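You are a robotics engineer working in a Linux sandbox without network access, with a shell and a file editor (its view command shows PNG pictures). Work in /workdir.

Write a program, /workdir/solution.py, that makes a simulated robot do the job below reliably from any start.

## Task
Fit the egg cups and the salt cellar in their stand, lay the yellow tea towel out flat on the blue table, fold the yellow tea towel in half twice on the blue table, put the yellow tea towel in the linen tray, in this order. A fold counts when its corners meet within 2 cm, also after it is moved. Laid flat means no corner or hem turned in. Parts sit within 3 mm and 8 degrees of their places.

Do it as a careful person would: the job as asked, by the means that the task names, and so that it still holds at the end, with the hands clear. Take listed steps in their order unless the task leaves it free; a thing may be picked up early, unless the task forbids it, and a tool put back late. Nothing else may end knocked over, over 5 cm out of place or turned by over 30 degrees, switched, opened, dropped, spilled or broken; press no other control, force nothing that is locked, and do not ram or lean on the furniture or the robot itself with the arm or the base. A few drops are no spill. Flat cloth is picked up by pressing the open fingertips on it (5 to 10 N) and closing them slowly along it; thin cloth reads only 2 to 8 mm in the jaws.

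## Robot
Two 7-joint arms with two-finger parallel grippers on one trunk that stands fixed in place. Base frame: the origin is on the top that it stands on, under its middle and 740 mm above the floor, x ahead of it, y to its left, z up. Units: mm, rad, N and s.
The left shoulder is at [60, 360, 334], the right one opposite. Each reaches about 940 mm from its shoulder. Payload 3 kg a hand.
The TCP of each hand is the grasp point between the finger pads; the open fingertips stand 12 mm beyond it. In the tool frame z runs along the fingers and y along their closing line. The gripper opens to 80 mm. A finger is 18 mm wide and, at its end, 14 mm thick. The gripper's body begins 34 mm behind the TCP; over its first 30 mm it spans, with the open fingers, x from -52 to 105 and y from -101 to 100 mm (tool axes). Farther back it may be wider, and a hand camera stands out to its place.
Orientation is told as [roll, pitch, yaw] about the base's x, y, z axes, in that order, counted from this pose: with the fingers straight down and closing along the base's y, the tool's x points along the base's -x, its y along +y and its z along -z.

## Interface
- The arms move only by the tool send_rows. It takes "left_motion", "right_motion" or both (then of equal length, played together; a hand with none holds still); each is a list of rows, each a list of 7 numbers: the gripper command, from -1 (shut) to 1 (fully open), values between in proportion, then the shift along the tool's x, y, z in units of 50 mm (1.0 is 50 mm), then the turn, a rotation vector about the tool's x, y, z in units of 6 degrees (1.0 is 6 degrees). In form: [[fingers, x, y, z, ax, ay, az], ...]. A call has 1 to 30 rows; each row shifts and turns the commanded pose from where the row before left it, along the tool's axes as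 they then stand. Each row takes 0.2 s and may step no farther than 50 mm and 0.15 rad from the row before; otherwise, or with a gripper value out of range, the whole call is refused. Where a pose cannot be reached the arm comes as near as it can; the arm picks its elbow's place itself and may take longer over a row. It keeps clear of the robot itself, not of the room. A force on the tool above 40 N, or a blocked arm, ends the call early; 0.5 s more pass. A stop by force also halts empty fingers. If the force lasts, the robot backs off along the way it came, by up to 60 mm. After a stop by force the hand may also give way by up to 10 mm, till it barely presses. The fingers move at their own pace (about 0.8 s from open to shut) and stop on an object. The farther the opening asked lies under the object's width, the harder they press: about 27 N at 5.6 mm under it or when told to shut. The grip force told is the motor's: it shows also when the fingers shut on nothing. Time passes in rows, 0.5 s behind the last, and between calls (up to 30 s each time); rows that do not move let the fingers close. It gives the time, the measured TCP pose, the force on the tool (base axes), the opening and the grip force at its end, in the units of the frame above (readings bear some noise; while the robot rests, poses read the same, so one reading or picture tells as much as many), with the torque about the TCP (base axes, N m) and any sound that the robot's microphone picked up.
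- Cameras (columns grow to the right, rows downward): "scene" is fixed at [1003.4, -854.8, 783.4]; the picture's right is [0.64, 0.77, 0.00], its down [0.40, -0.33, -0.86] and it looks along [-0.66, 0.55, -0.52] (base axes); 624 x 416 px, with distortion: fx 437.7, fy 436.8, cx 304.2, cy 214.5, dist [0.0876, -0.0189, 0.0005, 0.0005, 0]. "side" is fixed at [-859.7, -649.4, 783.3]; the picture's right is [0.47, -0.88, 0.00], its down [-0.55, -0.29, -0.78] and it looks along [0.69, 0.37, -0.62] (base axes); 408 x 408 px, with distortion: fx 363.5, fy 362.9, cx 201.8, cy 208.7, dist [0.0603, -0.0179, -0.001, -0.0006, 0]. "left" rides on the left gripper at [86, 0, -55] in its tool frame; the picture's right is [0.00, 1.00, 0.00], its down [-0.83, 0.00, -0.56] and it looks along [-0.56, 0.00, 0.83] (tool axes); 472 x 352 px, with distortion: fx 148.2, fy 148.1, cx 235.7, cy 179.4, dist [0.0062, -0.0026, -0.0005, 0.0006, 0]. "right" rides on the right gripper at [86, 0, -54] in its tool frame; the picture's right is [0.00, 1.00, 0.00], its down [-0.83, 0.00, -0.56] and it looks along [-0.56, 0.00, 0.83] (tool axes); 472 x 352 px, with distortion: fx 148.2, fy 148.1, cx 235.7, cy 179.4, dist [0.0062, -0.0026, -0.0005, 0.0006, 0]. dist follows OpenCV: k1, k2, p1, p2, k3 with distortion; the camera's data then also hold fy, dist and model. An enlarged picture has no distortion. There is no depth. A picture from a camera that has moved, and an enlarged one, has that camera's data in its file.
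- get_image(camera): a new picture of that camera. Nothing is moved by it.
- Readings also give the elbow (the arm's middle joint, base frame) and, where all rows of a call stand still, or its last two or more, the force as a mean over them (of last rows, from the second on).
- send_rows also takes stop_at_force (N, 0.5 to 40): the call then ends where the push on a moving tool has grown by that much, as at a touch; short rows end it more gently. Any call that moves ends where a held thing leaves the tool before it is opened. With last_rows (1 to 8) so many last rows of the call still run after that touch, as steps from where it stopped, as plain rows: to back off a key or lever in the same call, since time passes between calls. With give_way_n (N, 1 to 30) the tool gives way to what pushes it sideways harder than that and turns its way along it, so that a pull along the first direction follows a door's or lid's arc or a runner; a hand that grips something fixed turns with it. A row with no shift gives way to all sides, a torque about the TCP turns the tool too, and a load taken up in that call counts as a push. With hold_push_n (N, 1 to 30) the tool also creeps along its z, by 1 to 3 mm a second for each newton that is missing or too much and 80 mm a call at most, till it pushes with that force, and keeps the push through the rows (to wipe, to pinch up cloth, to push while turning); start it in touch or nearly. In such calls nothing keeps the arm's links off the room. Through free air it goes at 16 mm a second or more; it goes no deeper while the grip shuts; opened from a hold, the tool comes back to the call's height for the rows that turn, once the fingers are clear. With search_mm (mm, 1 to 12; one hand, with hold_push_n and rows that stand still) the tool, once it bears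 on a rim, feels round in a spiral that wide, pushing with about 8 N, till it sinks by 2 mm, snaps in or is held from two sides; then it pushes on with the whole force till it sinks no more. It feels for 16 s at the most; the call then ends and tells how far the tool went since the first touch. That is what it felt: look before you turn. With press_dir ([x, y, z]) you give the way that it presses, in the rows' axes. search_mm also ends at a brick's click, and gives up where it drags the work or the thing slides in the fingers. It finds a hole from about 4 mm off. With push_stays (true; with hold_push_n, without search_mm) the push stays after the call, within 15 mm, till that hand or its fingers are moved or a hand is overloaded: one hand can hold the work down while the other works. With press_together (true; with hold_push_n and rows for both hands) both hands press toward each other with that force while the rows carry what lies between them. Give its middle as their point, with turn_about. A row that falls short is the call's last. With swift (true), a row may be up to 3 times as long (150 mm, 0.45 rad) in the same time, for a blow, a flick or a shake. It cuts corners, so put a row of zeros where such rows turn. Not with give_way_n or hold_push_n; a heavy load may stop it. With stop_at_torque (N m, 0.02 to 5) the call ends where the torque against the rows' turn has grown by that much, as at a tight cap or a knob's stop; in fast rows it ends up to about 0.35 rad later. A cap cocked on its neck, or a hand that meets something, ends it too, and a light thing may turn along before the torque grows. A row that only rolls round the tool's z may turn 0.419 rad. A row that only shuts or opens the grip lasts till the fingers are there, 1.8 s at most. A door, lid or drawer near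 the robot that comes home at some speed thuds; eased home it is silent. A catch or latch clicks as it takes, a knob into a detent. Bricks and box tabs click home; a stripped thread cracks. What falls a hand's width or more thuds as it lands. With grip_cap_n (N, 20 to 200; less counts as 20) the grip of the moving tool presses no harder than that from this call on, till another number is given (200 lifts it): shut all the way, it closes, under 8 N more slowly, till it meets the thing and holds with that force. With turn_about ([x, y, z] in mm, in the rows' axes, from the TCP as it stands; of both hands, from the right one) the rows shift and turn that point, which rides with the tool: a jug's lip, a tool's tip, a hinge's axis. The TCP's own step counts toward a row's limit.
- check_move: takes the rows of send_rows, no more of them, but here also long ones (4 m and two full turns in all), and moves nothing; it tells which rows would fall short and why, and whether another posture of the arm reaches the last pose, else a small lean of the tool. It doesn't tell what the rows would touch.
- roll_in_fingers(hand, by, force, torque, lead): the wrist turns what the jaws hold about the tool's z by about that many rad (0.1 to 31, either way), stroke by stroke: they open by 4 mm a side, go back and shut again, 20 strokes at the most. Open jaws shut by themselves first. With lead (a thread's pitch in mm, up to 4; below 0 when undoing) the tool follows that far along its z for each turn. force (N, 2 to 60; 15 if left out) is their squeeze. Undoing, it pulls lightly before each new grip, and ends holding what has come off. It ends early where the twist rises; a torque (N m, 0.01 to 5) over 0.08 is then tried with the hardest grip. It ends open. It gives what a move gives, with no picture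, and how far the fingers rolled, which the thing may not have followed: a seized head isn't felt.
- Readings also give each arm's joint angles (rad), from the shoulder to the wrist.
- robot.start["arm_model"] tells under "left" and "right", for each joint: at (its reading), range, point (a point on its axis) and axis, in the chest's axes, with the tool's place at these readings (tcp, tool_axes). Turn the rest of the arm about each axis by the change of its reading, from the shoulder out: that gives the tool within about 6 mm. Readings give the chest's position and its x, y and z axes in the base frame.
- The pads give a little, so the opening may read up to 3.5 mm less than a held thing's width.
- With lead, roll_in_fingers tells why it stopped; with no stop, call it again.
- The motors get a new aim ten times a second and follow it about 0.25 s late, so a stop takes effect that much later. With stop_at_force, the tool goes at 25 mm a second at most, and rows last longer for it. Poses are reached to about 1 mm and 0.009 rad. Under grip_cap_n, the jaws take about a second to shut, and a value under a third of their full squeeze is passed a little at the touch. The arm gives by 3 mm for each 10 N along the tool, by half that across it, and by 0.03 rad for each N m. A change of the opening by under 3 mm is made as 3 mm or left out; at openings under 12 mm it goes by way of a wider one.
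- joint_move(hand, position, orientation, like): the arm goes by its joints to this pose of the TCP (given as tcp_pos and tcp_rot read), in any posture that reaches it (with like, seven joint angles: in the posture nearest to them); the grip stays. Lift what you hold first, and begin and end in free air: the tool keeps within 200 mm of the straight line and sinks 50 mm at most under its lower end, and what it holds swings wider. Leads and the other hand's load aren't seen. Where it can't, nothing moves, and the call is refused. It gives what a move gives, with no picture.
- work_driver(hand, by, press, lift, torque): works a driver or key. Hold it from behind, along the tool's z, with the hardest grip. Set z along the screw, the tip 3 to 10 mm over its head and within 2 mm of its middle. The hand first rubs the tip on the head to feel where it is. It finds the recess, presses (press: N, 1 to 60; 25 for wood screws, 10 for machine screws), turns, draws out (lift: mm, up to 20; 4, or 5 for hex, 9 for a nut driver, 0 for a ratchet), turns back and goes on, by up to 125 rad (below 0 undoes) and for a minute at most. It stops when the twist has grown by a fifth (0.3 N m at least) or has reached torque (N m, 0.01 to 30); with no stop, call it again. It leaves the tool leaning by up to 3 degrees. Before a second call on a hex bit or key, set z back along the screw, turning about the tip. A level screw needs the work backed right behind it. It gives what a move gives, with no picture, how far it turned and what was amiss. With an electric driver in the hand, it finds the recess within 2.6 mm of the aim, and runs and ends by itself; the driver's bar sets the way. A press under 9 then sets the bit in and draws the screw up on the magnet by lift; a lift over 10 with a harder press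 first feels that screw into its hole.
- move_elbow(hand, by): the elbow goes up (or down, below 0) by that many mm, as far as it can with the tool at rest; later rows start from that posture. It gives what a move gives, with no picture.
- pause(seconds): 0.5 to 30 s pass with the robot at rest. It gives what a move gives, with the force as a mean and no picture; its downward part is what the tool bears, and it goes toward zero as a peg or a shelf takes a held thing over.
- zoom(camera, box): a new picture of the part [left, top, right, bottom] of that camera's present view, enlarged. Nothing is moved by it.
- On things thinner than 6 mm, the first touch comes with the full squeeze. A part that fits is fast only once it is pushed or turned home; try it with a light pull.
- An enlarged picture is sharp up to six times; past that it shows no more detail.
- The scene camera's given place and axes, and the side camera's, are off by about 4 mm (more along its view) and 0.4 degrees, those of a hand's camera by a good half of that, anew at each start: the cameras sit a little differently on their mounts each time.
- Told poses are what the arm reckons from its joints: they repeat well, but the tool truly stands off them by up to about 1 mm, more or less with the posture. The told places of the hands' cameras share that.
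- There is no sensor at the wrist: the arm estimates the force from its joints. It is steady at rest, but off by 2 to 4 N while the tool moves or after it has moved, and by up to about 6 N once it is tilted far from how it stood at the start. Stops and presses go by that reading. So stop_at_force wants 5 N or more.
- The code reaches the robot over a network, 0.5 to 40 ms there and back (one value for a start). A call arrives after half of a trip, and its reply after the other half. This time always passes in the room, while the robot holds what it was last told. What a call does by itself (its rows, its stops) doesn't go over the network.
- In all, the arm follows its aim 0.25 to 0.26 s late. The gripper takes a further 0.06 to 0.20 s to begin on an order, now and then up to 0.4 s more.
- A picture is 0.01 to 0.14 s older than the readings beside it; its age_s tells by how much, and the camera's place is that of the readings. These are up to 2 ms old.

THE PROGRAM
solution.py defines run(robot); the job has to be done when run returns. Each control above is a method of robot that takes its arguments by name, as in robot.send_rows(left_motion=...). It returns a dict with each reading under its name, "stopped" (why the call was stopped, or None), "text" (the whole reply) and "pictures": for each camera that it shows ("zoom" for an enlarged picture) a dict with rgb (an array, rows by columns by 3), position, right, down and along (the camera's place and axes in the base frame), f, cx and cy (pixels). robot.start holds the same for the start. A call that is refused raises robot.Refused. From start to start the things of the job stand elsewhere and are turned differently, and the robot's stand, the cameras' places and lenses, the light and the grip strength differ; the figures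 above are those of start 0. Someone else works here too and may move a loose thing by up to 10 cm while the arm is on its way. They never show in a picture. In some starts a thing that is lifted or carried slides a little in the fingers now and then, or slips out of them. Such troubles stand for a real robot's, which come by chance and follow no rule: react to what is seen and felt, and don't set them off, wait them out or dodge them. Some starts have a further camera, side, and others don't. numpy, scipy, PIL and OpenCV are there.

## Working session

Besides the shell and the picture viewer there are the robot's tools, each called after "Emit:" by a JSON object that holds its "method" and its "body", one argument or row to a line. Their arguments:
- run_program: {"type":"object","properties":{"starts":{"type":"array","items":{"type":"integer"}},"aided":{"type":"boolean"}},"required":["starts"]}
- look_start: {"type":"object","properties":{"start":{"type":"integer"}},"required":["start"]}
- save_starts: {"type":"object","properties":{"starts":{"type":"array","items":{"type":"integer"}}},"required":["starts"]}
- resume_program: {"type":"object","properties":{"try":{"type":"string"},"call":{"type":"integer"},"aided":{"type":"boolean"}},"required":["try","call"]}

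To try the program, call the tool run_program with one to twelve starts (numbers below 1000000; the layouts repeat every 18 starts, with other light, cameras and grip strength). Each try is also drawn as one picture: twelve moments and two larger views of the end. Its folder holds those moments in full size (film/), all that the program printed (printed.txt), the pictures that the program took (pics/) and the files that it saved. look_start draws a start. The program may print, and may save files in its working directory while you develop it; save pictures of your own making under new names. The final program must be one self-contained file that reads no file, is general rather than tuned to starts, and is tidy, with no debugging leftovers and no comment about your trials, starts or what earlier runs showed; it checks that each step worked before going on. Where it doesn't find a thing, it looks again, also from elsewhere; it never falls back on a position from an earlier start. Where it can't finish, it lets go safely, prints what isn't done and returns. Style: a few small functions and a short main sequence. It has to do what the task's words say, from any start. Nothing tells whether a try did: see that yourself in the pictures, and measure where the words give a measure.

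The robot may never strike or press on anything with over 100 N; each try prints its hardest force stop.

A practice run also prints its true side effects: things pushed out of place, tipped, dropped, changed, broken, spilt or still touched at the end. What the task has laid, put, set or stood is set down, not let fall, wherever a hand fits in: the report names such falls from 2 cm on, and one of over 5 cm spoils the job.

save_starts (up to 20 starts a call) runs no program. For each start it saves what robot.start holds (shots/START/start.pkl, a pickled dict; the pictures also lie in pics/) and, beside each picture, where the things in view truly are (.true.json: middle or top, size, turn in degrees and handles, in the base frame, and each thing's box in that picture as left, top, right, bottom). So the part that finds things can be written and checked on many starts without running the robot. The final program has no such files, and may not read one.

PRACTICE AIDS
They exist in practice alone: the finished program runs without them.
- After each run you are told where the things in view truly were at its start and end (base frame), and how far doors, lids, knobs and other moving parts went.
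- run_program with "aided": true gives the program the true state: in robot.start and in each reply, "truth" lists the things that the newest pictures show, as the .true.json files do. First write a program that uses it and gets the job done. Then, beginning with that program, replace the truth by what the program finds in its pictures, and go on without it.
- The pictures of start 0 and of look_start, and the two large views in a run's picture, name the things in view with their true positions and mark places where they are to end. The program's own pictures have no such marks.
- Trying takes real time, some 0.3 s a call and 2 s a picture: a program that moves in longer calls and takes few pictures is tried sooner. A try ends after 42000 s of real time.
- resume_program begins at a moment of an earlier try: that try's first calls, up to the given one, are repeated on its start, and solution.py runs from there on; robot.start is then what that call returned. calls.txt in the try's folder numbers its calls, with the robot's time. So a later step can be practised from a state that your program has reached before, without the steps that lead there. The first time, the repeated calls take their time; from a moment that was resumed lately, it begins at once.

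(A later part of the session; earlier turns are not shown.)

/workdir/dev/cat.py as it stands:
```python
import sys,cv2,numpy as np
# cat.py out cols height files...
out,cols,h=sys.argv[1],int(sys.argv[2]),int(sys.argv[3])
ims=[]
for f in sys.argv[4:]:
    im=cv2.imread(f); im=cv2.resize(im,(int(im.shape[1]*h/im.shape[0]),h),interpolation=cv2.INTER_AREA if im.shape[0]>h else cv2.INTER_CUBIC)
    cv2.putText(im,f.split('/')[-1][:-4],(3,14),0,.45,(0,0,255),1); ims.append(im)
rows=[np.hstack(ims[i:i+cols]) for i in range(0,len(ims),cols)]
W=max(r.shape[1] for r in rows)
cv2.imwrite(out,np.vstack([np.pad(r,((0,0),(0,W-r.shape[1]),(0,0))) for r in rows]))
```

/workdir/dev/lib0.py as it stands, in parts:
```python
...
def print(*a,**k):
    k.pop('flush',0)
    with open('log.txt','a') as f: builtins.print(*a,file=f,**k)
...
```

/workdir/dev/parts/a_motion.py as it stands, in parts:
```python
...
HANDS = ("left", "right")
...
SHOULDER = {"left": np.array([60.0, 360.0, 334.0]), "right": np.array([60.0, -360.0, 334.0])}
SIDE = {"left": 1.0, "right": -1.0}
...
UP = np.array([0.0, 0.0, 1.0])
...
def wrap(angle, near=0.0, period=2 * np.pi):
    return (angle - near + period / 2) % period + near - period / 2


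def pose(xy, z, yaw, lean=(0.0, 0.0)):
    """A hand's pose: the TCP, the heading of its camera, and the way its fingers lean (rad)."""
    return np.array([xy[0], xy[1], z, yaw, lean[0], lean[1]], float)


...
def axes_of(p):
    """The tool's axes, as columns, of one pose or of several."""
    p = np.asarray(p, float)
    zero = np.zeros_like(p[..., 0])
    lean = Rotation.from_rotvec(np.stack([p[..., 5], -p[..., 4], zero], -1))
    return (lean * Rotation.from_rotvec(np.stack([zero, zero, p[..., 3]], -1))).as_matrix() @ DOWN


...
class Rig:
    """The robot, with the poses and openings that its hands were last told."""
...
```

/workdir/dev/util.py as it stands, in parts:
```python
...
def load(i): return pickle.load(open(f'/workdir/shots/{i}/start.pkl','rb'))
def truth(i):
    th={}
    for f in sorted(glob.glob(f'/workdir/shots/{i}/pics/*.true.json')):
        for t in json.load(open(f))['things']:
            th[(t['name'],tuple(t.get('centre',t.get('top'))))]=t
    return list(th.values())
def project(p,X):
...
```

Emit:
{"method": "run_program", "body": {
  "starts": [2,20,38,56]
}}

```text
start 2: the program ran to its end; ended at 14 s after 160 calls; force stops 0; side effects: none; picture: runs/006_start2/film.png
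truly, at the start (base frame, mm): egg cup stand middle [474.0, -502.0, 8.0], turned 95.0 degrees; banded egg cup middle [326.0, -532.0, 26.0], turned 41.0 degrees; banded egg cup middle [531.0, -319.0, 26.0], turned 13.0 degrees; banded egg cup middle [199.0, -373.0, 26.0], turned -37.0 degrees; banded egg cup middle [390.0, -382.0, 26.0], turned -21.0 degrees; blue salt cellar middle [168.0, -447.0, 35.0], turned 1.0 degrees; yellow tea towel middle [144.0, -906.0, 22.0], its own corners [[250.0, -788.0, 1.0], [199.0, -888.0, 1.0], [-10.0, -908.0, 1.0], [239.0, -1020.0, 1.0]], 25% lying open; blue table top [210.0, -100.0, 0.0], turned -90.0 degrees; linen tray inside top [361.0, 365.0, 5.0], turned -89.0 degrees; plastic plant pot middle [-85.0, -910.0, 60.0], turned -90.0 degrees; succulent middle [-85.0, -570.0, 53.0], turned 160.0 degrees
truly, at the end (base frame, mm): egg cup stand middle [474.0, -502.0, 8.0], turned 95.0 degrees; banded egg cup middle [326.0, -532.0, 26.0], turned 41.0 degrees; banded egg cup middle [531.0, -319.0, 26.0], turned 13.0 degrees; banded egg cup middle [199.0, -373.0, 26.0], turned -37.0 degrees; banded egg cup middle [390.0, -382.0, 26.0], turned -21.0 degrees; blue salt cellar middle [168.0, -447.0, 35.0], turned 1.0 degrees; yellow tea towel middle [144.0, -906.0, 22.0], its own corners [[250.0, -788.0, 1.0], [199.0, -888.0, 1.0], [-10.0, -908.0, 1.0], [239.0, -1020.0, 1.0]], 25% lying open; blue table top [210.0, -100.0, 0.0], turned -90.0 degrees; linen tray inside top [361.0, 365.0, 5.0], turned -89.0 degrees; linen tray middle [361.0, 365.0, 15.0], turned 91.0 degrees

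start 20: the program ran to its end; ended at 0 s after 1 calls; force stops 0; side effects: none; picture: runs/006_start20/film.png
truly, at the start (base frame, mm): egg cup stand middle [474.0, -502.0, 8.0], turned 95.0 degrees; banded egg cup middle [326.0, -532.0, 26.0], turned 41.0 degrees; banded egg cup middle [531.0, -319.0, 26.0], turned 13.0 degrees; banded egg cup middle [199.0, -373.0, 26.0], turned -37.0 degrees; banded egg cup middle [390.0, -382.0, 26.0], turned -21.0 degrees; blue salt cellar middle [168.0, -447.0, 35.0], turned 1.0 degrees; yellow tea towel middle [144.0, -906.0, 22.0], its own corners [[250.0, -788.0, 1.0], [199.0, -888.0, 1.0], [-10.0, -908.0, 1.0], [239.0, -1020.0, 1.0]], 25% lying open; blue table top [210.0, -100.0, 0.0], turned -90.0 degrees; linen tray inside top [361.0, 365.0, 5.0], turned -89.0 degrees; plastic plant pot middle [-85.0, -910.0, 60.0], turned -90.0 degrees; succulent middle [-85.0, -570.0, 53.0], turned 160.0 degrees
truly, at the end (base frame, mm): egg cup stand middle [474.0, -502.0, 8.0], turned 95.0 degrees; banded egg cup middle [326.0, -532.0, 26.0], turned 41.0 degrees; banded egg cup middle [531.0, -319.0, 26.0], turned 13.0 degrees; banded egg cup middle [199.0, -373.0, 26.0], turned -37.0 degrees; banded egg cup middle [390.0, -382.0, 26.0], turned -21.0 degrees; blue salt cellar middle [168.0, -447.0, 35.0], turned 1.0 degrees; yellow tea towel middle [144.0, -906.0, 22.0], its own corners [[250.0, -788.0, 1.0], [199.0, -888.0, 1.0], [-10.0, -908.0, 1.0], [239.0, -1020.0, 1.0]], 25% lying open; blue table top [210.0, -100.0, 0.0], turned -90.0 degrees; linen tray inside top [361.0, 365.0, 5.0], turned -89.0 degrees; plastic plant pot middle [-85.0, -910.0, 60.0], turned -90.0 degrees; succulent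 middle [-85.0, -570.0, 53.0], turned 160.0 degrees
EXC Refused('1.0025 is not a number from -1 to 1')

start 38: the program ran to its end; ended at 0 s after 1 calls; force stops 0; side effects: none; picture: runs/006_start38/film.png
truly, at the start (base frame, mm): egg cup stand middle [474.0, -502.0, 8.0], turned 95.0 degrees; banded egg cup middle [326.0, -532.0, 26.0], turned 41.0 degrees; banded egg cup middle [531.0, -319.0, 26.0], turned 13.0 degrees; banded egg cup middle [199.0, -373.0, 26.0], turned -37.0 degrees; banded egg cup middle [390.0, -382.0, 26.0], turned -21.0 degrees; blue salt cellar middle [168.0, -447.0, 35.0], turned 1.0 degrees; yellow tea towel middle [144.0, -906.0, 22.0], its own corners [[250.0, -788.0, 1.0], [199.0, -888.0, 1.0], [-10.0, -908.0, 1.0], [239.0, -1020.0, 1.0]], 25% lying open; blue table top [210.0, -100.0, 0.0], turned -90.0 degrees; linen tray inside top [361.0, 365.0, 5.0], turned -89.0 degrees; plastic plant pot middle [-85.0, -910.0, 60.0], turned -90.0 degrees; succulent middle [-85.0, -570.0, 53.0], turned 160.0 degrees
truly, at the end (base frame, mm): egg cup stand middle [474.0, -502.0, 8.0], turned 95.0 degrees; banded egg cup middle [326.0, -532.0, 26.0], turned 41.0 degrees; banded egg cup middle [531.0, -319.0, 26.0], turned 13.0 degrees; banded egg cup middle [199.0, -373.0, 26.0], turned -37.0 degrees; banded egg cup middle [390.0, -382.0, 26.0], turned -21.0 degrees; blue salt cellar middle [168.0, -447.0, 35.0], turned 1.0 degrees; yellow tea towel middle [144.0, -906.0, 22.0], its own corners [[250.0, -788.0, 1.0], [199.0, -888.0, 1.0], [-10.0, -908.0, 1.0], [239.0, -1020.0, 1.0]], 25% lying open; blue table top [210.0, -100.0, 0.0], turned -90.0 degrees; linen tray inside top [361.0, 365.0, 5.0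], turned -89.0 degrees; plastic plant pot middle [-85.0, -910.0, 60.0], turned -90.0 degrees; succulent middle [-85.0, -570.0, 53.0], turned 160.0 degrees
EXC Refused('1.0025 is not a number from -1 to 1')

start 56: the program ran to its end; ended at 11 s after 625 calls; force stops 0; side effects: none; picture: runs/006_start56/film.png
truly, at the start (base frame, mm): egg cup stand middle [474.0, -502.0, 8.0], turned 95.0 degrees; banded egg cup middle [326.0, -532.0, 26.0], turned 41.0 degrees; banded egg cup middle [531.0, -319.0, 26.0], turned 13.0 degrees; banded egg cup middle [199.0, -373.0, 26.0], turned -37.0 degrees; banded egg cup middle [390.0, -382.0, 26.0], turned -21.0 degrees; blue salt cellar middle [168.0, -447.0, 35.0], turned 1.0 degrees; yellow tea towel middle [144.0, -906.0, 22.0], its own corners [[250.0, -788.0, 1.0], [199.0, -888.0, 1.0], [-10.0, -908.0, 1.0], [239.0, -1020.0, 1.0]], 25% lying open; blue table top [210.0, -100.0, 0.0], turned -90.0 degrees; linen tray inside top [361.0, 365.0, 5.0], turned -89.0 degrees; plastic plant pot middle [-85.0, -910.0, 60.0], turned -90.0 degrees; succulent middle [-85.0, -570.0, 53.0], turned 160.0 degrees
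truly, at the end (base frame, mm): egg cup stand middle [474.0, -502.0, 8.0], turned 95.0 degrees; banded egg cup middle [326.0, -532.0, 26.0], turned 41.0 degrees; banded egg cup middle [531.0, -319.0, 26.0], turned 13.0 degrees; banded egg cup middle [199.0, -373.0, 26.0], turned -37.0 degrees; banded egg cup middle [390.0, -382.0, 26.0], turned -21.0 degrees; blue salt cellar middle [168.0, -447.0, 35.0], turned 1.0 degrees; yellow tea towel middle [144.0, -906.0, 22.0], its own corners [[250.0, -788.0, 1.0], [199.0, -888.0, 1.0], [-10.0, -908.0, 1.0], [239.0, -1020.0, 1.0]], 25% lying open; blue table top [210.0, -100.0, 0.0], turned -90.0 degrees; linen tray inside top [361.0, 365.0, 5.0], turned -89.0 degrees; linen tray middle [361.0, 365.0, 15.0], turned 91.0 degrees
```

```bash
cd /workdir; for r in runs/006*; do grep -v '^#' $r/log.txt | cut -c1-260; done; python3 dev/cat.py dev/v.png 3 400 runs/006_start2/s*.png
```

```text
mast z 14 dir 0 [(80, "e robot's body|35.0|0.0"), (125, "e robot's body|45.0|0.0"), (140, "e robot's body|12.0|0.0")]
mast z 14 dir 45 [(170, ' the shoulder)|30.0|0.175'), (170, ' the shoulder)|30.0|0.017'), (170, ' the shoulder)|29.0|0.14')]
mast z 14 dir 90 [(170, ' the shoulder)|207.0|0.436'), (170, ' the shoulder)|55.0|0.297'), (170, ' the shoulder)|93.0|0.82')]
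mast z 14 dir -45 [(80, "e robot's body|45.0|0.0"), (140, "e robot's body|10.0|0.0"), (140, "e robot's body|17.0|0.0")]
mast z 45 dir 0 [(80, "e robot's body|4.0|0.0"), (125, "e robot's body|14.0|0.0"), (110, "e robot's body|69.0|0.0")]
mast z 45 dir 45 [(170, ' the shoulder)|30.0|0.175'), (170, ' the shoulder)|30.0|0.017'), (170, ' the shoulder)|29.0|0.14')]
mast z 45 dir 90 [(170, ' the shoulder)|207.0|0.436'), (170, ' the shoulder)|55.0|0.297'), (170, ' the shoulder)|93.0|0.82')]
mast z 45 dir -45 [(80, "e robot's body|14.0|0.0"), (125, "e robot's body|21.0|0.0"), (125, "e robot's body|10.0|0.0")]
mast z 120 dir 0 [(50, "e robot's body|31.0|0.0"), (95, "e robot's body|48.0|0.0"), (95, "e robot's body|61.0|0.0")]
mast z 120 dir 45 [(170, ' the shoulder)|30.0|0.175'), (170, ' the shoulder)|30.0|0.017'), (170, ' the shoulder)|29.0|0.14')]
mast z 120 dir 90 [(170, ' the shoulder)|207.0|0.436'), (170, ' the shoulder)|55.0|0.297'), (170, ' the shoulder)|93.0|0.82')]
mast z 120 dir -45 [(65, "e robot's body|15.0|0.0"), (110, "e robot's body|39.0|0.0"), (110, "e robot's body|55.0|0.0")]
mast z 300 dir 0 [None, (50, "e robot's body|70.0|0.0"), (65, "e robot's body|16.0|0.0")]
mast z 300 dir 45 [(170, ' the shoulder)|30.0|0.175'), (170, ' the shoulder)|30.0|0.017'), (170, ' the shoulder)|29.0|0.14')]
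mast z 300 dir 90 [(170, ' the shoulder)|207.0|0.436'), (170, ' the shoulder)|55.0|0.297'), (170, ' the shoulder)|93.0|0.82')]
mast z 300 dir -45 [(170, ' the other arm|142.0|0.0'), (170, ' the other arm|142.0|0.0'), (170, ' the other arm|142.0|0.0')]
REAL 38
Traceback (most recent call last):
  File "solution.py", line 200, in run
    try: f(robot)
         ~^^^^^^^
  File "solution.py", line 217, in run
    rig.go({'right':[pose((350,-600),350,-0.7)],'left':[pose((420,100),300,-0.6)]})
    ~~~~~~^^^^^^^^^^^^^^^^^^^^^^^^^^^^^^^^^^^^^^^^^^^^^^^^^^^^^^^^^^^^^^^^^^^^^^^^^
  File "solution.py", line 141, in go
    why = self.move(paths, step, **options)
  File "solution.py", line 130, in move
    reply = self.call("send_rows", **{h + "_motion": r[first:first + 30] for h, r in rows.items()}, **options)
  File "solution.py", line 173, in dev_call
    t = time.time(); r = _call(self, name, **k); note_truth(r); Dev.n += 1
                         ~~~~~^^^^^^^^^^^^^^^^^
  File "solution.py", line 87, in call
    reply = getattr(self.robot, name)(**arguments)
Refused: 1.0025 is not a number from -1 to 1

REAL 0
Traceback (most recent call last):
  File "solution.py", line 200, in run
    try: f(robot)
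         ~^^^^^^^
  File "solution.py", line 217, in run
    rig.go({'right':[pose((350,-600),350,-0.7)],'left':[pose((420,100),300,-0.6)]})
    ~~~~~~^^^^^^^^^^^^^^^^^^^^^^^^^^^^^^^^^^^^^^^^^^^^^^^^^^^^^^^^^^^^^^^^^^^^^^^^^
  File "solution.py", line 141, in go
    why = self.move(paths, step, **options)
  File "solution.py", line 130, in move
    reply = self.call("send_rows", **{h + "_motion": r[first:first + 30] for h, r in rows.items()}, **options)
  File "solution.py", line 173, in dev_call
    t = time.time(); r = _call(self, name, **k); note_truth(r); Dev.n += 1
                         ~~~~~^^^^^^^^^^^^^^^^^
  File "solution.py", line 87, in call
    reply = getattr(self.robot, name)(**arguments)
Refused: 1.0025 is not a number from -1 to 1

REAL 0
air (380, -60) -60 ['ok', "e robot's body|17.0|0.209", ' the shoulder)|20.0|0.314', ' the shoulder)|50.0|0.785']
air (380, -60) -90 ['ok', ' the shoulder)|9.0|0.105', 'ok', ' the shoulder)|29.0|0.436']
air (380, -60) -120 ['ok', ' the shoulder)|1.0|0.052', 'ok', ' the shoulder)|1.0|0.052']
air (380, -60) -150 ['ok', ' the shoulder)|15.0|0.646', 'ok', ' the shoulder)|15.0|0.646']
air (330, 0) -60 [' the shoulder)|68.0|0.82', "e robot's body|71.0|0.855", ' the shoulder)|25.0|0.384', ' the shoulder)|27.0|0.419']
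air (330, 0) -90 ['ok', "e robot's body|49.0|0.593", 'ok', "e robot's body|8.0|0.122"]
air (330, 0) -120 ['ok', ' the shoulder)|99.0|1.187', 'ok', ' the shoulder)|50.0|0.768']
air (330, 0) -150 ['ok', ' the shoulder)|6.0|0.576', 'ok', ' the shoulder)|6.0|0.576']
air (430, 50) -60 [' the shoulder)|44.0|0.541', "e robot's body|55.0|0.663", ' the shoulder)|7.0|0.105', "e robot's body|14.0|0.209"]
air (430, 50) -90 ['ok', ' the shoulder)|49.0|0.593', 'ok', ' the shoulder)|10.0|0.157']
air (430, 50) -120 ['ok', ' the shoulder)|8.0|0.279', 'ok', ' the shoulder)|8.0|0.279']
air (430, 50) -150 ['ok', ' the shoulder)|22.0|0.803', 'ok', ' the shoulder)|22.0|0.803']
cup [  43. -106.] left ['xxppxxxx', '.p......', 'pppppppp'] d would fall short: row 2, 3 (row 2: the arm would meet the other arm; short by 48.0 mm and 0.0 rad; another posture of the arm reaches the last pose)
cup [  43. -106.] right ['xxppxxxp', 'xxppxxxx', 'xxxxxxxx']  87.0 mm and 0.977 rad; no clear posture reaches the last pose from here; it does with the tool turned by [0.524, 0.0, 0.017] rad about the base axes)
cup [  66. -198.] left ['xxxxxxpx', 'xxxxxxxx', 'xxxxxxxx'] 
cup [  66. -198.] right ['xxxxxxpx', 'xpxxxppx', 'xpppxppp'] 
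cup [-112.  -57.] left ['ppxxxppx', 'ppxppppp', 'ppxpxppp'] 
cup [-112.  -57.] right ['pppxpppx', 'pppppppp', 'ppppxppp'] 
cup [-103.  -71.] left ['ppxxxxpx', 'ppxppppp', 'ppxpxppp'] 
cup [-103.  -71.] right ['pppxpxpx', 'pppxpxpx', 'pppppppp'] 
cup [-108. -133.] left ['ppxxxppp', 'ppxxxppp', 'pppppppp'] 
cup [-108. -133.] right ['p...p.pp', 'pppppppp', 'pppppppp'] 
cup [ -79. -190.] left ['xxxxxxpp', 'xxxxxxpp', 'xxxxxxpp'] 
cup [ -79. -190.] right ['xxxxxxpp', 'pppppppp', 'pppppppp'] 
cup [  12. -182.] left ['xxxxxx..', 'xxxxxxpx', 'xxxxxxxx'] 
cup [  12. -182.] right ['xxxxxxpp', 'xpppxpxp', 'xxxxxxxx'] 
cup [   9. -153.] left ['ppxpxppp', 'xpxpxxpp', 'xxxxxxxx'] 
cup [   9. -153.] right ['ppxppppp', 'ppppppxp', 'xxxxxxxx'] 
cup [ 34. -93.] left ['xxppxxxx', 'xxp.x...', '.p......'] 
cup [ 34. -93.] right ['xx..xxxp', 'xxxxxxxx', 'xxxxxxxx'] 
cup [84. 71.] left ['pxpx.ppx', '..pp....', 'pppppppp'] 
cup [84. 71.] right ['pxpxpppx', 'pppxpppx', 'pppppppp'] 
cup [101.  13.] left ['xpx...x.', '........', '........'] 
cup [101.  13.] right ['x.x...xp', 'xpxpppxp', 'ppxpppxp'] 
cup [ 59. 126.] left ['pppppppp', 'pppppppp', 'xxppxppp'] 
cup [ 59. 126.] right ['x.p.pppp', 'pppppppp', 'xxxxxxxx'] 
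REAL 260
```

View /workdir/dev/v.png

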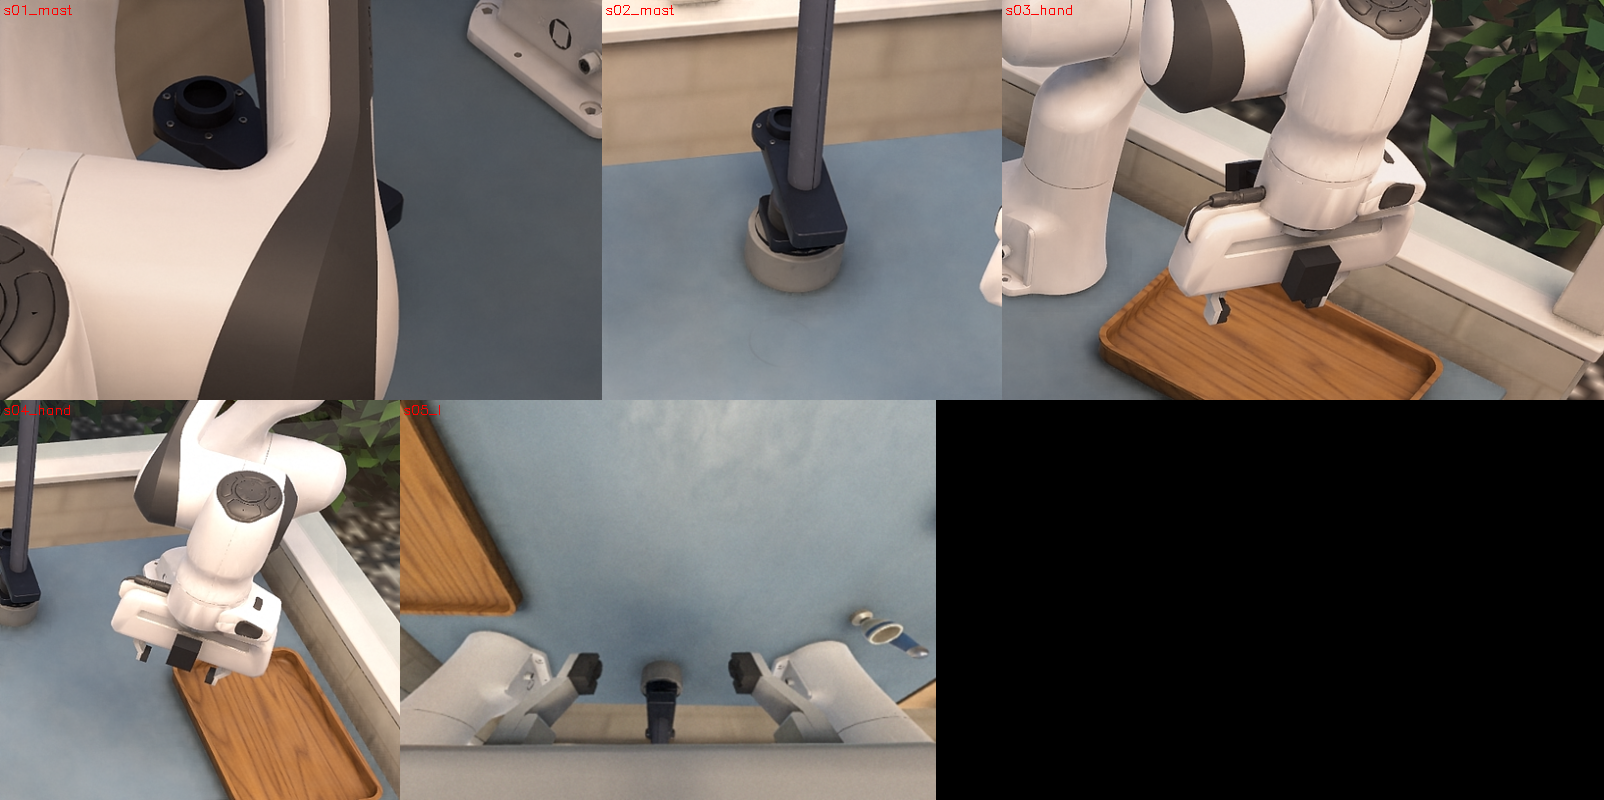

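```bash
cd /workdir/dev && cat > sweep.py <<'E'
from util import *
def tframe(i):
    t=[t for t in truth(i) if t['name']=='blue table'][0]; a=np.radians(t['yaw']+180)
    u=np.array([np.cos(a),np.sin(a),0]); return np.array(t['top']),u,np.array([u[1],-u[0],0])
V=[(load(i)['pictures'][c],tframe(i)) for i in range(18) for c in('scene','side')]
def stack(U,Vv,Z,table=True):
    out=[]
    for p,(c,u,v) in V:
        X=c+U[...,None]*u+Vv[...,None]*v+Z[...,None]*[0,0,1] if table else np.stack([U,Vv,Z],-1)
        uv=np.nan_to_num(project(p,X),nan=-99).astype(np.float32)
        im=p['rgb'].astype(np.float32); im*=120/im.mean()
        out.append(cv2.remap(im,uv[...,0],uv[...,1],cv2.INTER_LINEAR,borderValue=(np.nan,)*3))
    return np.array(out)
import warnings; warnings.simplefilter('ignore')
def sharp(S):
    m=np.nan_to_num(np.nanmedian(S,0)); g=m.mean(-1); return m,g
A,Z=np.meshgrid(np.arange(-1300,800,6.),np.arange(900,-100,-6.))
ims=[]
for v in range(-400,-600,-20):
    S=stack(A,A*0+v,Z); m,g=sharp(S); print('back',v,np.percentile(g[20:110].mean(0),[95,99]).round(), np.abs(np.diff(g[135:160].mean(1))).max().round())
    if v in(-480,-520): ims.append(m)
A2,Z2=np.meshgrid(np.arange(-600,1500,6.),np.arange(900,-100,-6.))
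for u in range(640,840,20):
    S=stack(A2*0+u,A2,Z2); m,g=sharp(S); print('end',u,np.percentile(g[20:110,:170].mean(0),[95,99]).round(),np.abs(np.diff(g[135:160,40:140].mean(1))).max().round())
    if u in(720,760): ims.append(m)
U,W=np.meshgrid(np.arange(-1500,900,6.),np.arange(-700,700,6.))
tops=[np.nan_to_num(np.nanmedian(stack(U,W,U*0+z),0)) for z in(0,100)]
X,Z=np.meshgrid(np.arange(-200,200,1.),np.arange(300,0,-1.)); m1=np.nan_to_num(np.nanmedian(stack(X,X*0,Z,False),0))
X,Y=np.meshgrid(np.arange(-200,200,1.),np.arange(150,-150,-1.)); m2=np.nan_to_num(np.nanmedian(stack(X,Y,X*0+95,False),0))
pad=lambda a:np.pad(a,((0,0),(0,800-a.shape[1]),(0,0)))
out=np.vstack([pad(np.hstack(ims[:2])),pad(np.hstack(ims[2:])),pad(np.hstack(tops)),pad(np.hstack([m1,m2]))])
cv2.imwrite('v.png',cv2.resize(out.clip(0,255).astype(np.uint8)[:,:,::-1],None,fx=1.5,fy=1.5))
E
python3 sweep.py
```

```text
back -400 [152. 174.] 3.0
back -420 [157. 181.] 3.0
back -440 [164. 188.] 3.0
back -460 [168. 198.] 3.0
back -480 [178. 201.] 10.0
back -500 [185. 200.] 15.0
back -520 [188. 208.] 18.0
back -540 [190. 211.] 13.0
back -560 [187. 207.] 10.0
back -580 [184. 203.] 8.0
end 640 [171. 181.] 21.0
end 660 [185. 187.] 21.0
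end 680 [181. 194.] 14.0
end 700 [184. 191.] 11.0
end 720 [167. 185.] 11.0
end 740 [ 86. 169.] 15.0
end 760 [ 80. 117.] 26.0
end 780 [77. 99.] 23.0
end 800 [75. 98.] 18.0
end 820 [70. 98.] 22.0
```

View /workdir/dev/v.png

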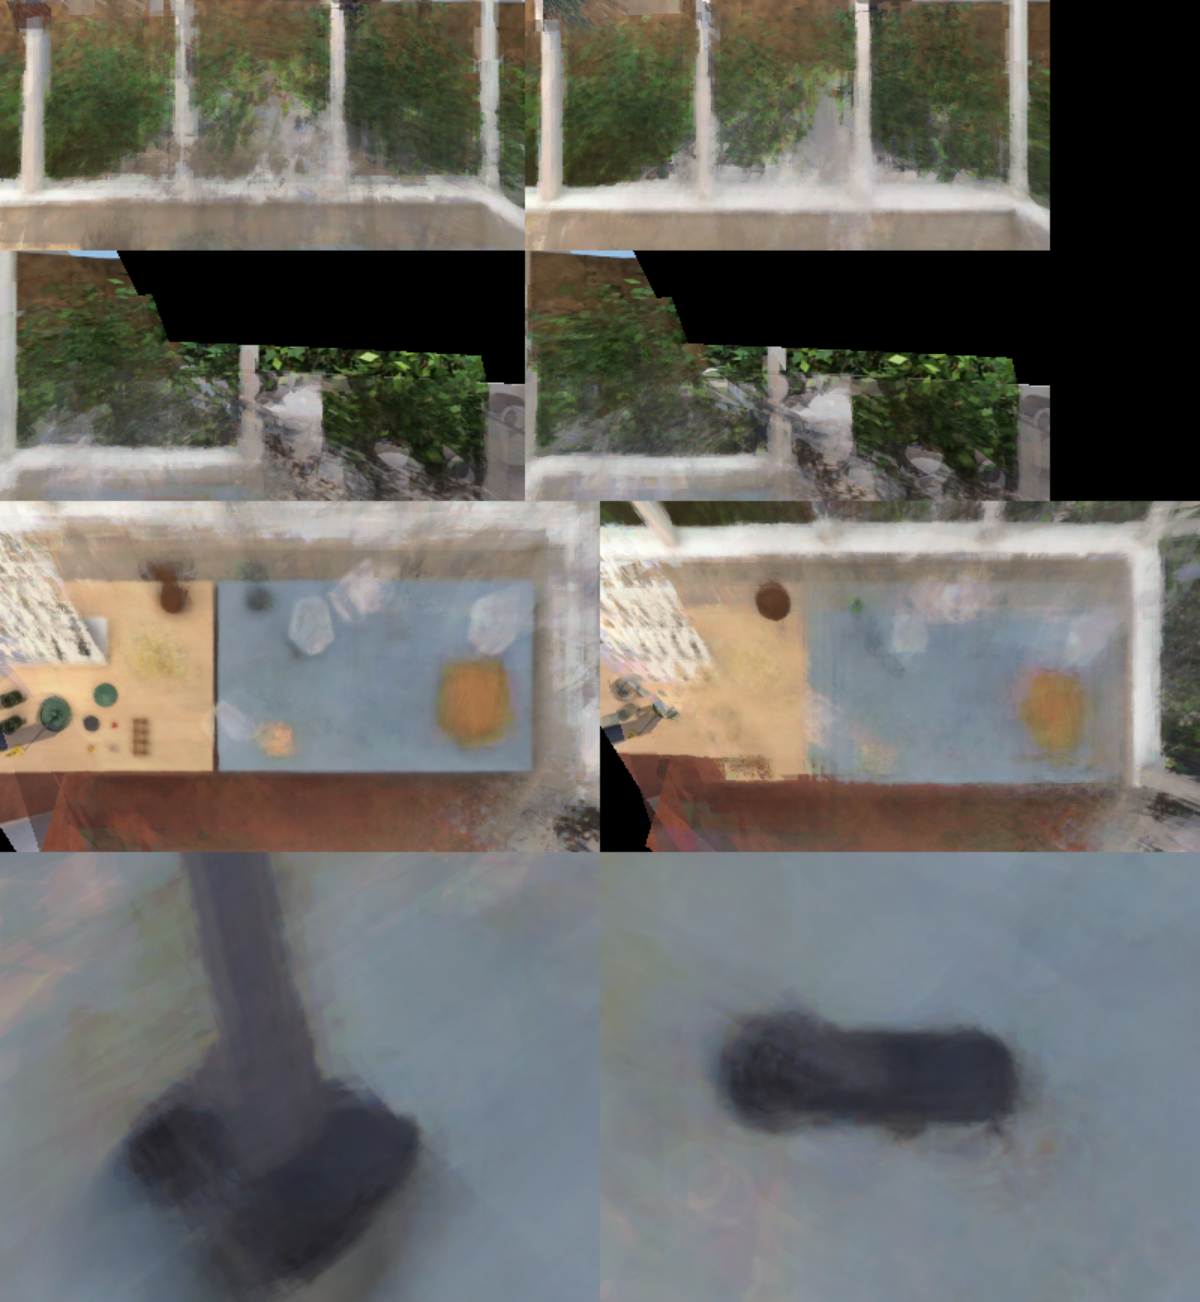

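```bash
cd /workdir/dev && cat > sweep2.py <<'E'
exec(open('sweep.py').read().split("A,Z=np.meshgrid")[0])
X,Y=np.meshgrid(np.arange(-250,150,2.),np.arange(100,-100,-2.))
for z in (20,40,60,80,100,120,140,170,200,300,400,500,600,700,800):
    S=stack(X,Y,X*0+z,False); n=np.isfinite(S[...,0]).sum(0)
    dark=((S.max(-1)<105)&(S[...,2]>=S[...,1])).sum(0)/np.maximum(n,1); m=(dark>0.8*dark[n>=3].max())&(n>=3)
    print(z,n.max(),round(dark[n>=3].max(),2),X[m].min(),X[m].max(),Y[m].min(),Y[m].max())
E
python3 sweep2.py; cat > parts/b_arm.py <<'E'


# ---------------------------------------------------------------- the arms' postures

JOINT_LOW = np.array([-2.862, -1.728, -2.862, 0.105, -2.862, -0.576, -3.648])
JOINT_HIGH = np.array([2.862, 1.728, 2.862, 3.037, 2.862, 3.124, 2.077])
UPPER_ARM, FOREARM, KINK, WRIST, HAND = 316.0, 384.0, 82.5, 88.0, 207.0

# Balls that cover the gripper's body, its cameras and its open fingers: tool x, y, z and radius.
HAND_BALLS = np.array([(0, y, -62, 33) for y in (-70, -35, 0, 35, 70)]
                      + [(-34, 0, -52, 24), (88, 0, -56, 26), (50, 0, -80, 20), (0, 0, -115, 46)]
                      + [(0, y, z, 12) for y in (-38, 38) for z in (-22, 0)], float)
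# Balls that cover the mast, its bracket and the arms' feet: base x, y, z and radius.
MAST_BALLS = np.array([(8 - 0.19 * z, 0, z, 28) for z in range(130, 1100, 40)]
                      + [(x, 0, 92, 35) for x in (-88, -45, 0, 42)] + [(0, 0, 22, 48)], float)
FOOT_BALLS = np.array([(0, 0, z, 62) for z in (90, 140, 190, 240)]
                      + [(0, 0, 25, 74), (-60, 0, 70, 72), (-90, 50, 0, 55), (-90, -50, 0, 55)], float)


def dot(a, b):
    return (a * b).sum(-1, keepdims=True)


def postures(hand, poses, last_joint):
    """The joint angles that reach the poses with those angles of the last joint: four ways each, NaN for none."""
    mirror = np.array([1.0, -SIDE[hand], 1.0])
    axes = axes_of(poses)
    q7 = np.asarray(last_joint, float)[:, None, None, None]
    along = (axes[..., 2] * mirror)[..., None, None, None, :]
    out = (-axes[..., 0] * mirror)[..., None, None, None, :] * np.cos(q7) \
        - SIDE[hand] * (axes[..., 1] * mirror)[..., None, None, None, :] * np.sin(q7)
    span = ((poses[..., :3] - SHOULDER[hand]) * mirror)[..., None, None, None, :] - HAND * along - WRIST * out
    upper, lower = np.hypot(UPPER_ARM, KINK), np.hypot(FOREARM, KINK)
    with np.errstate(invalid="ignore"):
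        q4 = np.arctan(KINK / UPPER_ARM) + np.arctan(KINK / FOREARM) \
            + np.arccos((dot(span, span) - upper ** 2 - lower ** 2) / (2 * upper * lower))
        ahead = FOREARM + UPPER_ARM * np.cos(q4) + KINK * np.sin(q4)
        q6 = np.arctan2(dot(span, out), dot(span, along)) + np.array([1.0, -1.0])[:, None, None] \
            * np.arccos(ahead / np.hypot(dot(span, out), dot(span, along)))
    fore = along * np.cos(q6) + out * np.sin(q6)
    under = (span - ahead * fore) / (KINK * np.cos(q4) - KINK - UPPER_ARM * np.sin(q4))
    arm = fore * np.cos(q4) - under * np.sin(q4)
    hinge = np.cross(fore, under)
    knuckle = np.cross(out, along)
    q5 = np.arctan2(dot(np.cross(hinge, knuckle), fore), dot(hinge, knuckle))
    flip = np.array([1.0, -1.0])[:, None]
    q2 = flip * np.arccos(np.clip(arm[..., 2:], -1, 1))
    q1 = np.arctan2(flip * arm[..., 1:2], flip * arm[..., :1])
    pivot = np.concatenate([-np.sin(q1), np.cos(q1), 0 * q1], -1)
    q3 = np.arctan2(dot(np.cross(pivot, hinge), arm), dot(pivot, hinge))
    joints = np.concatenate(np.broadcast_arrays(q1, q2, q3, q4, q5, wrap(q6, 1.3), q7), -1)
    return joints.reshape(*np.shape(poses)[:-1], -1, 7)


def arm_balls(hand, joints):
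    """Balls that cover an arm in its postures: two for the shoulder, then outward, with the gripper last."""
    q = np.moveaxis(np.asarray(joints, float), -1, 0)[..., None]
    c, s, side = np.cos(q), np.sin(q), -SIDE[hand]
    radial = np.concatenate([c[0], s[0], 0 * c[0]], -1)
    pivot = np.cross(UP, radial)
    arm = UP * c[1] + radial * s[1]
    hinge = pivot * c[2] + np.cross(arm, pivot) * s[2]
    front = np.cross(hinge, arm)
    fore, under = arm * c[3] + front * s[3], front * c[3] - arm * s[3]
    knuckle = hinge * c[4] + np.cross(fore, hinge) * s[4]
    below = np.cross(knuckle, fore)
    along, out = fore * c[5] + below * s[5], fore * s[5] - below * c[5]
    tool_x, tool_y = knuckle * s[6] - out * c[6], side * (knuckle * c[6] + out * s[6])
    elbow = UPPER_ARM * arm + KINK * front
    wrist = elbow - KINK * under + FOREARM * fore
    tcp = wrist + WRIST * out + HAND * along
    bulge = -side * knuckle
    balls = [(70 * pivot, 60), (-70 * pivot, 60), (90 * arm, 58), (160 * arm, 58), (235 * arm + 15 * front, 60),
             (elbow + 52 * hinge, 58), (elbow - 52 * hinge, 58), (wrist - 300 * fore + 15 * under, 60),
             (wrist - 230 * fore, 56), (wrist - 160 * fore + 60 * bulge, 40), (wrist - 95 * fore + 85 * bulge, 36),
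             (wrist + 75 * bulge, 54), (wrist, 52), (wrist + WRIST * out - 35 * along, 48),
             (wrist + WRIST * out + 30 * along, 48)]
    balls += [(tcp + x * tool_x + y * tool_y + z * along, r) for x, y, z, r in HAND_BALLS]
    centres = np.stack([b[0] for b in balls], -2) * [1.0, side, 1.0] + SHOULDER[hand]
    return np.concatenate([centres, np.broadcast_to(np.array([[b[1]] for b in balls]), centres[..., :1].shape)], -1)


def gap(balls, others):
    """The least distance between two sets of balls."""
    a, b = balls[..., :3], others[..., :3]
    squared = dot(a, a) + np.swapaxes(dot(b, b), -1, -2) - 2 * a @ np.swapaxes(b, -1, -2)
    return (np.sqrt(np.maximum(squared, 0)) - balls[..., 3:] - np.swapaxes(others[..., 3:], -1, -2)).min((-1, -2))


def foot_balls(hand):
    return FOOT_BALLS + [*SHOULDER[hand][:2], 0.0, 0.0]
E
cat > t_ik.py <<'E'
exec(open('parts/a_motion.py').read()+open('parts/b_arm.py').read())
from util import load
np.set_printoptions(precision=3,suppress=True,linewidth=150)
class R: pass
for i in (0,2,7):
    r=R(); r.start=load(i); rig=Rig(r)
    for h in HANDS:
        q=np.array(r.start[h+'_joint angles']); Q=postures(h,rig.aim[h],[q[6]]); k=np.nanargmin(np.abs(Q-q).sum(-1))
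        b=arm_balls(h,q); print(h,q,np.abs(Q[k]-q).max().round(3),(b[5,:3]+b[6,:3])/2-r.start[h+'_elbow'],b[-1,:3]/2+b[-3,:3]/2-rig.aim[h][:3], b[15+6,:3]-r.start['pictures'][h]['position'])
p=pose((300,50),200,1.0,(0.5,-0.7))
for h in HANDS:
    Q=postures(h,p,np.linspace(-3,2,6)); b=arm_balls(h,Q); e=b[:,21,:3]-(p[:3]+axes_of(p)@[88,0,-56]); e2=b[:,15,:3]-(p[:3]+axes_of(p)@[0,-70,-62]); print(np.nanmax(np.abs(e)),np.nanmax(np.abs(e2)),np.isfinite(e[:,0]).sum())
# overlay
from util import project
ims=[]
for i,c in((3,'scene'),(4,'scene'),(11,'scene'),(0,'scene')):
    s=load(i); p=s['pictures'][c]; im=cv2.resize(p['rgb'][:,:,::-1],None,fx=1.3,fy=1.3)
    B=np.vstack([MAST_BALLS]+[np.vstack([arm_balls(h,s[h+'_joint angles']),foot_balls(h)]) for h in HANDS])
    for b in B:
        uv=project(p,b[:3]); z=(b[:3]-p['position'])@p['along']
        if np.isfinite(uv).all(): cv2.circle(im,(int(uv[0]*1.3),int(uv[1]*1.3)),int(b[3]*p['f']/z*1.3),(0,0,255),1)
    ims.append(im)
cv2.imwrite('v.png',np.vstack([np.hstack(ims[:2]),np.hstack(ims[2:])]))
E
python3 t_ik.py
```

```text
20 36 0.78 -80.0 54.0 -12.0 50.0
40 36 0.78 -80.0 46.0 -20.0 48.0
60 36 0.81 -84.0 56.0 -24.0 40.0
80 36 0.81 -108.0 72.0 -24.0 36.0
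100 36 0.86 -114.0 74.0 -32.0 36.0
120 36 0.83 -94.0 60.0 -34.0 18.0
140 36 0.75 -82.0 52.0 -40.0 16.0
170 36 0.78 -46.0 8.0 -26.0 10.0
200 36 0.75 -48.0 -6.0 -18.0 14.0
300 36 0.78 -72.0 -32.0 -12.0 12.0
400 36 0.75 -92.0 -48.0 -14.0 12.0
500 36 0.83 -108.0 -68.0 -10.0 12.0
600 31 0.96 -130.0 -96.0 -10.0 14.0
700 20 0.95 -162.0 -112.0 -12.0 12.0
800 16 1.0 -178.0 -144.0 -12.0 12.0
left [ 0.586  0.271  0.105  1.669 -0.028  1.203  0.702] 0.005 [ 0.559  0.296 -0.496] [ 0.025  0.411 -0.24 ] [-2.812  0.583  1.558]
right [-0.384 -0.422  0.012  2.515  0.005  1.049 -0.375] 0.003 [0.144 0.213 0.266] [ 0.116  0.01  -0.311] [-2.45   0.18   1.242]
left [ 0.56   0.485  0.08   1.459 -0.04   1.199  0.648] 0.005 [-0.043  0.414  0.218] [ 0.625  0.595 -0.096] [-2.083  0.667  1.391]
right [-1.555 -0.323  0.003  2.553  0.002  0.908 -1.552] 0.001 [-0.001  0.17  -0.055] [-0.388 -0.473  0.882] [-3.026 -0.251  2.32 ]
left [ 0.604  0.291  0.11   1.641 -0.033  1.211  0.723] 0.004 [0.134 0.34  0.188] [ 0.284  0.062 -0.229] [-2.111  0.53   1.578]
right [-0.457 -0.408 -0.002  2.655 -0.002  0.894 -0.459] 0.001 [ 0.47  -0.138 -0.105] [-0.066  0.195  0.172] [-2.077  0.123  1.455]
5.684341886080801e-13 3.410605131648481e-13 24
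2.2737367544323206e-13 2.8421709430404007e-13 12
```

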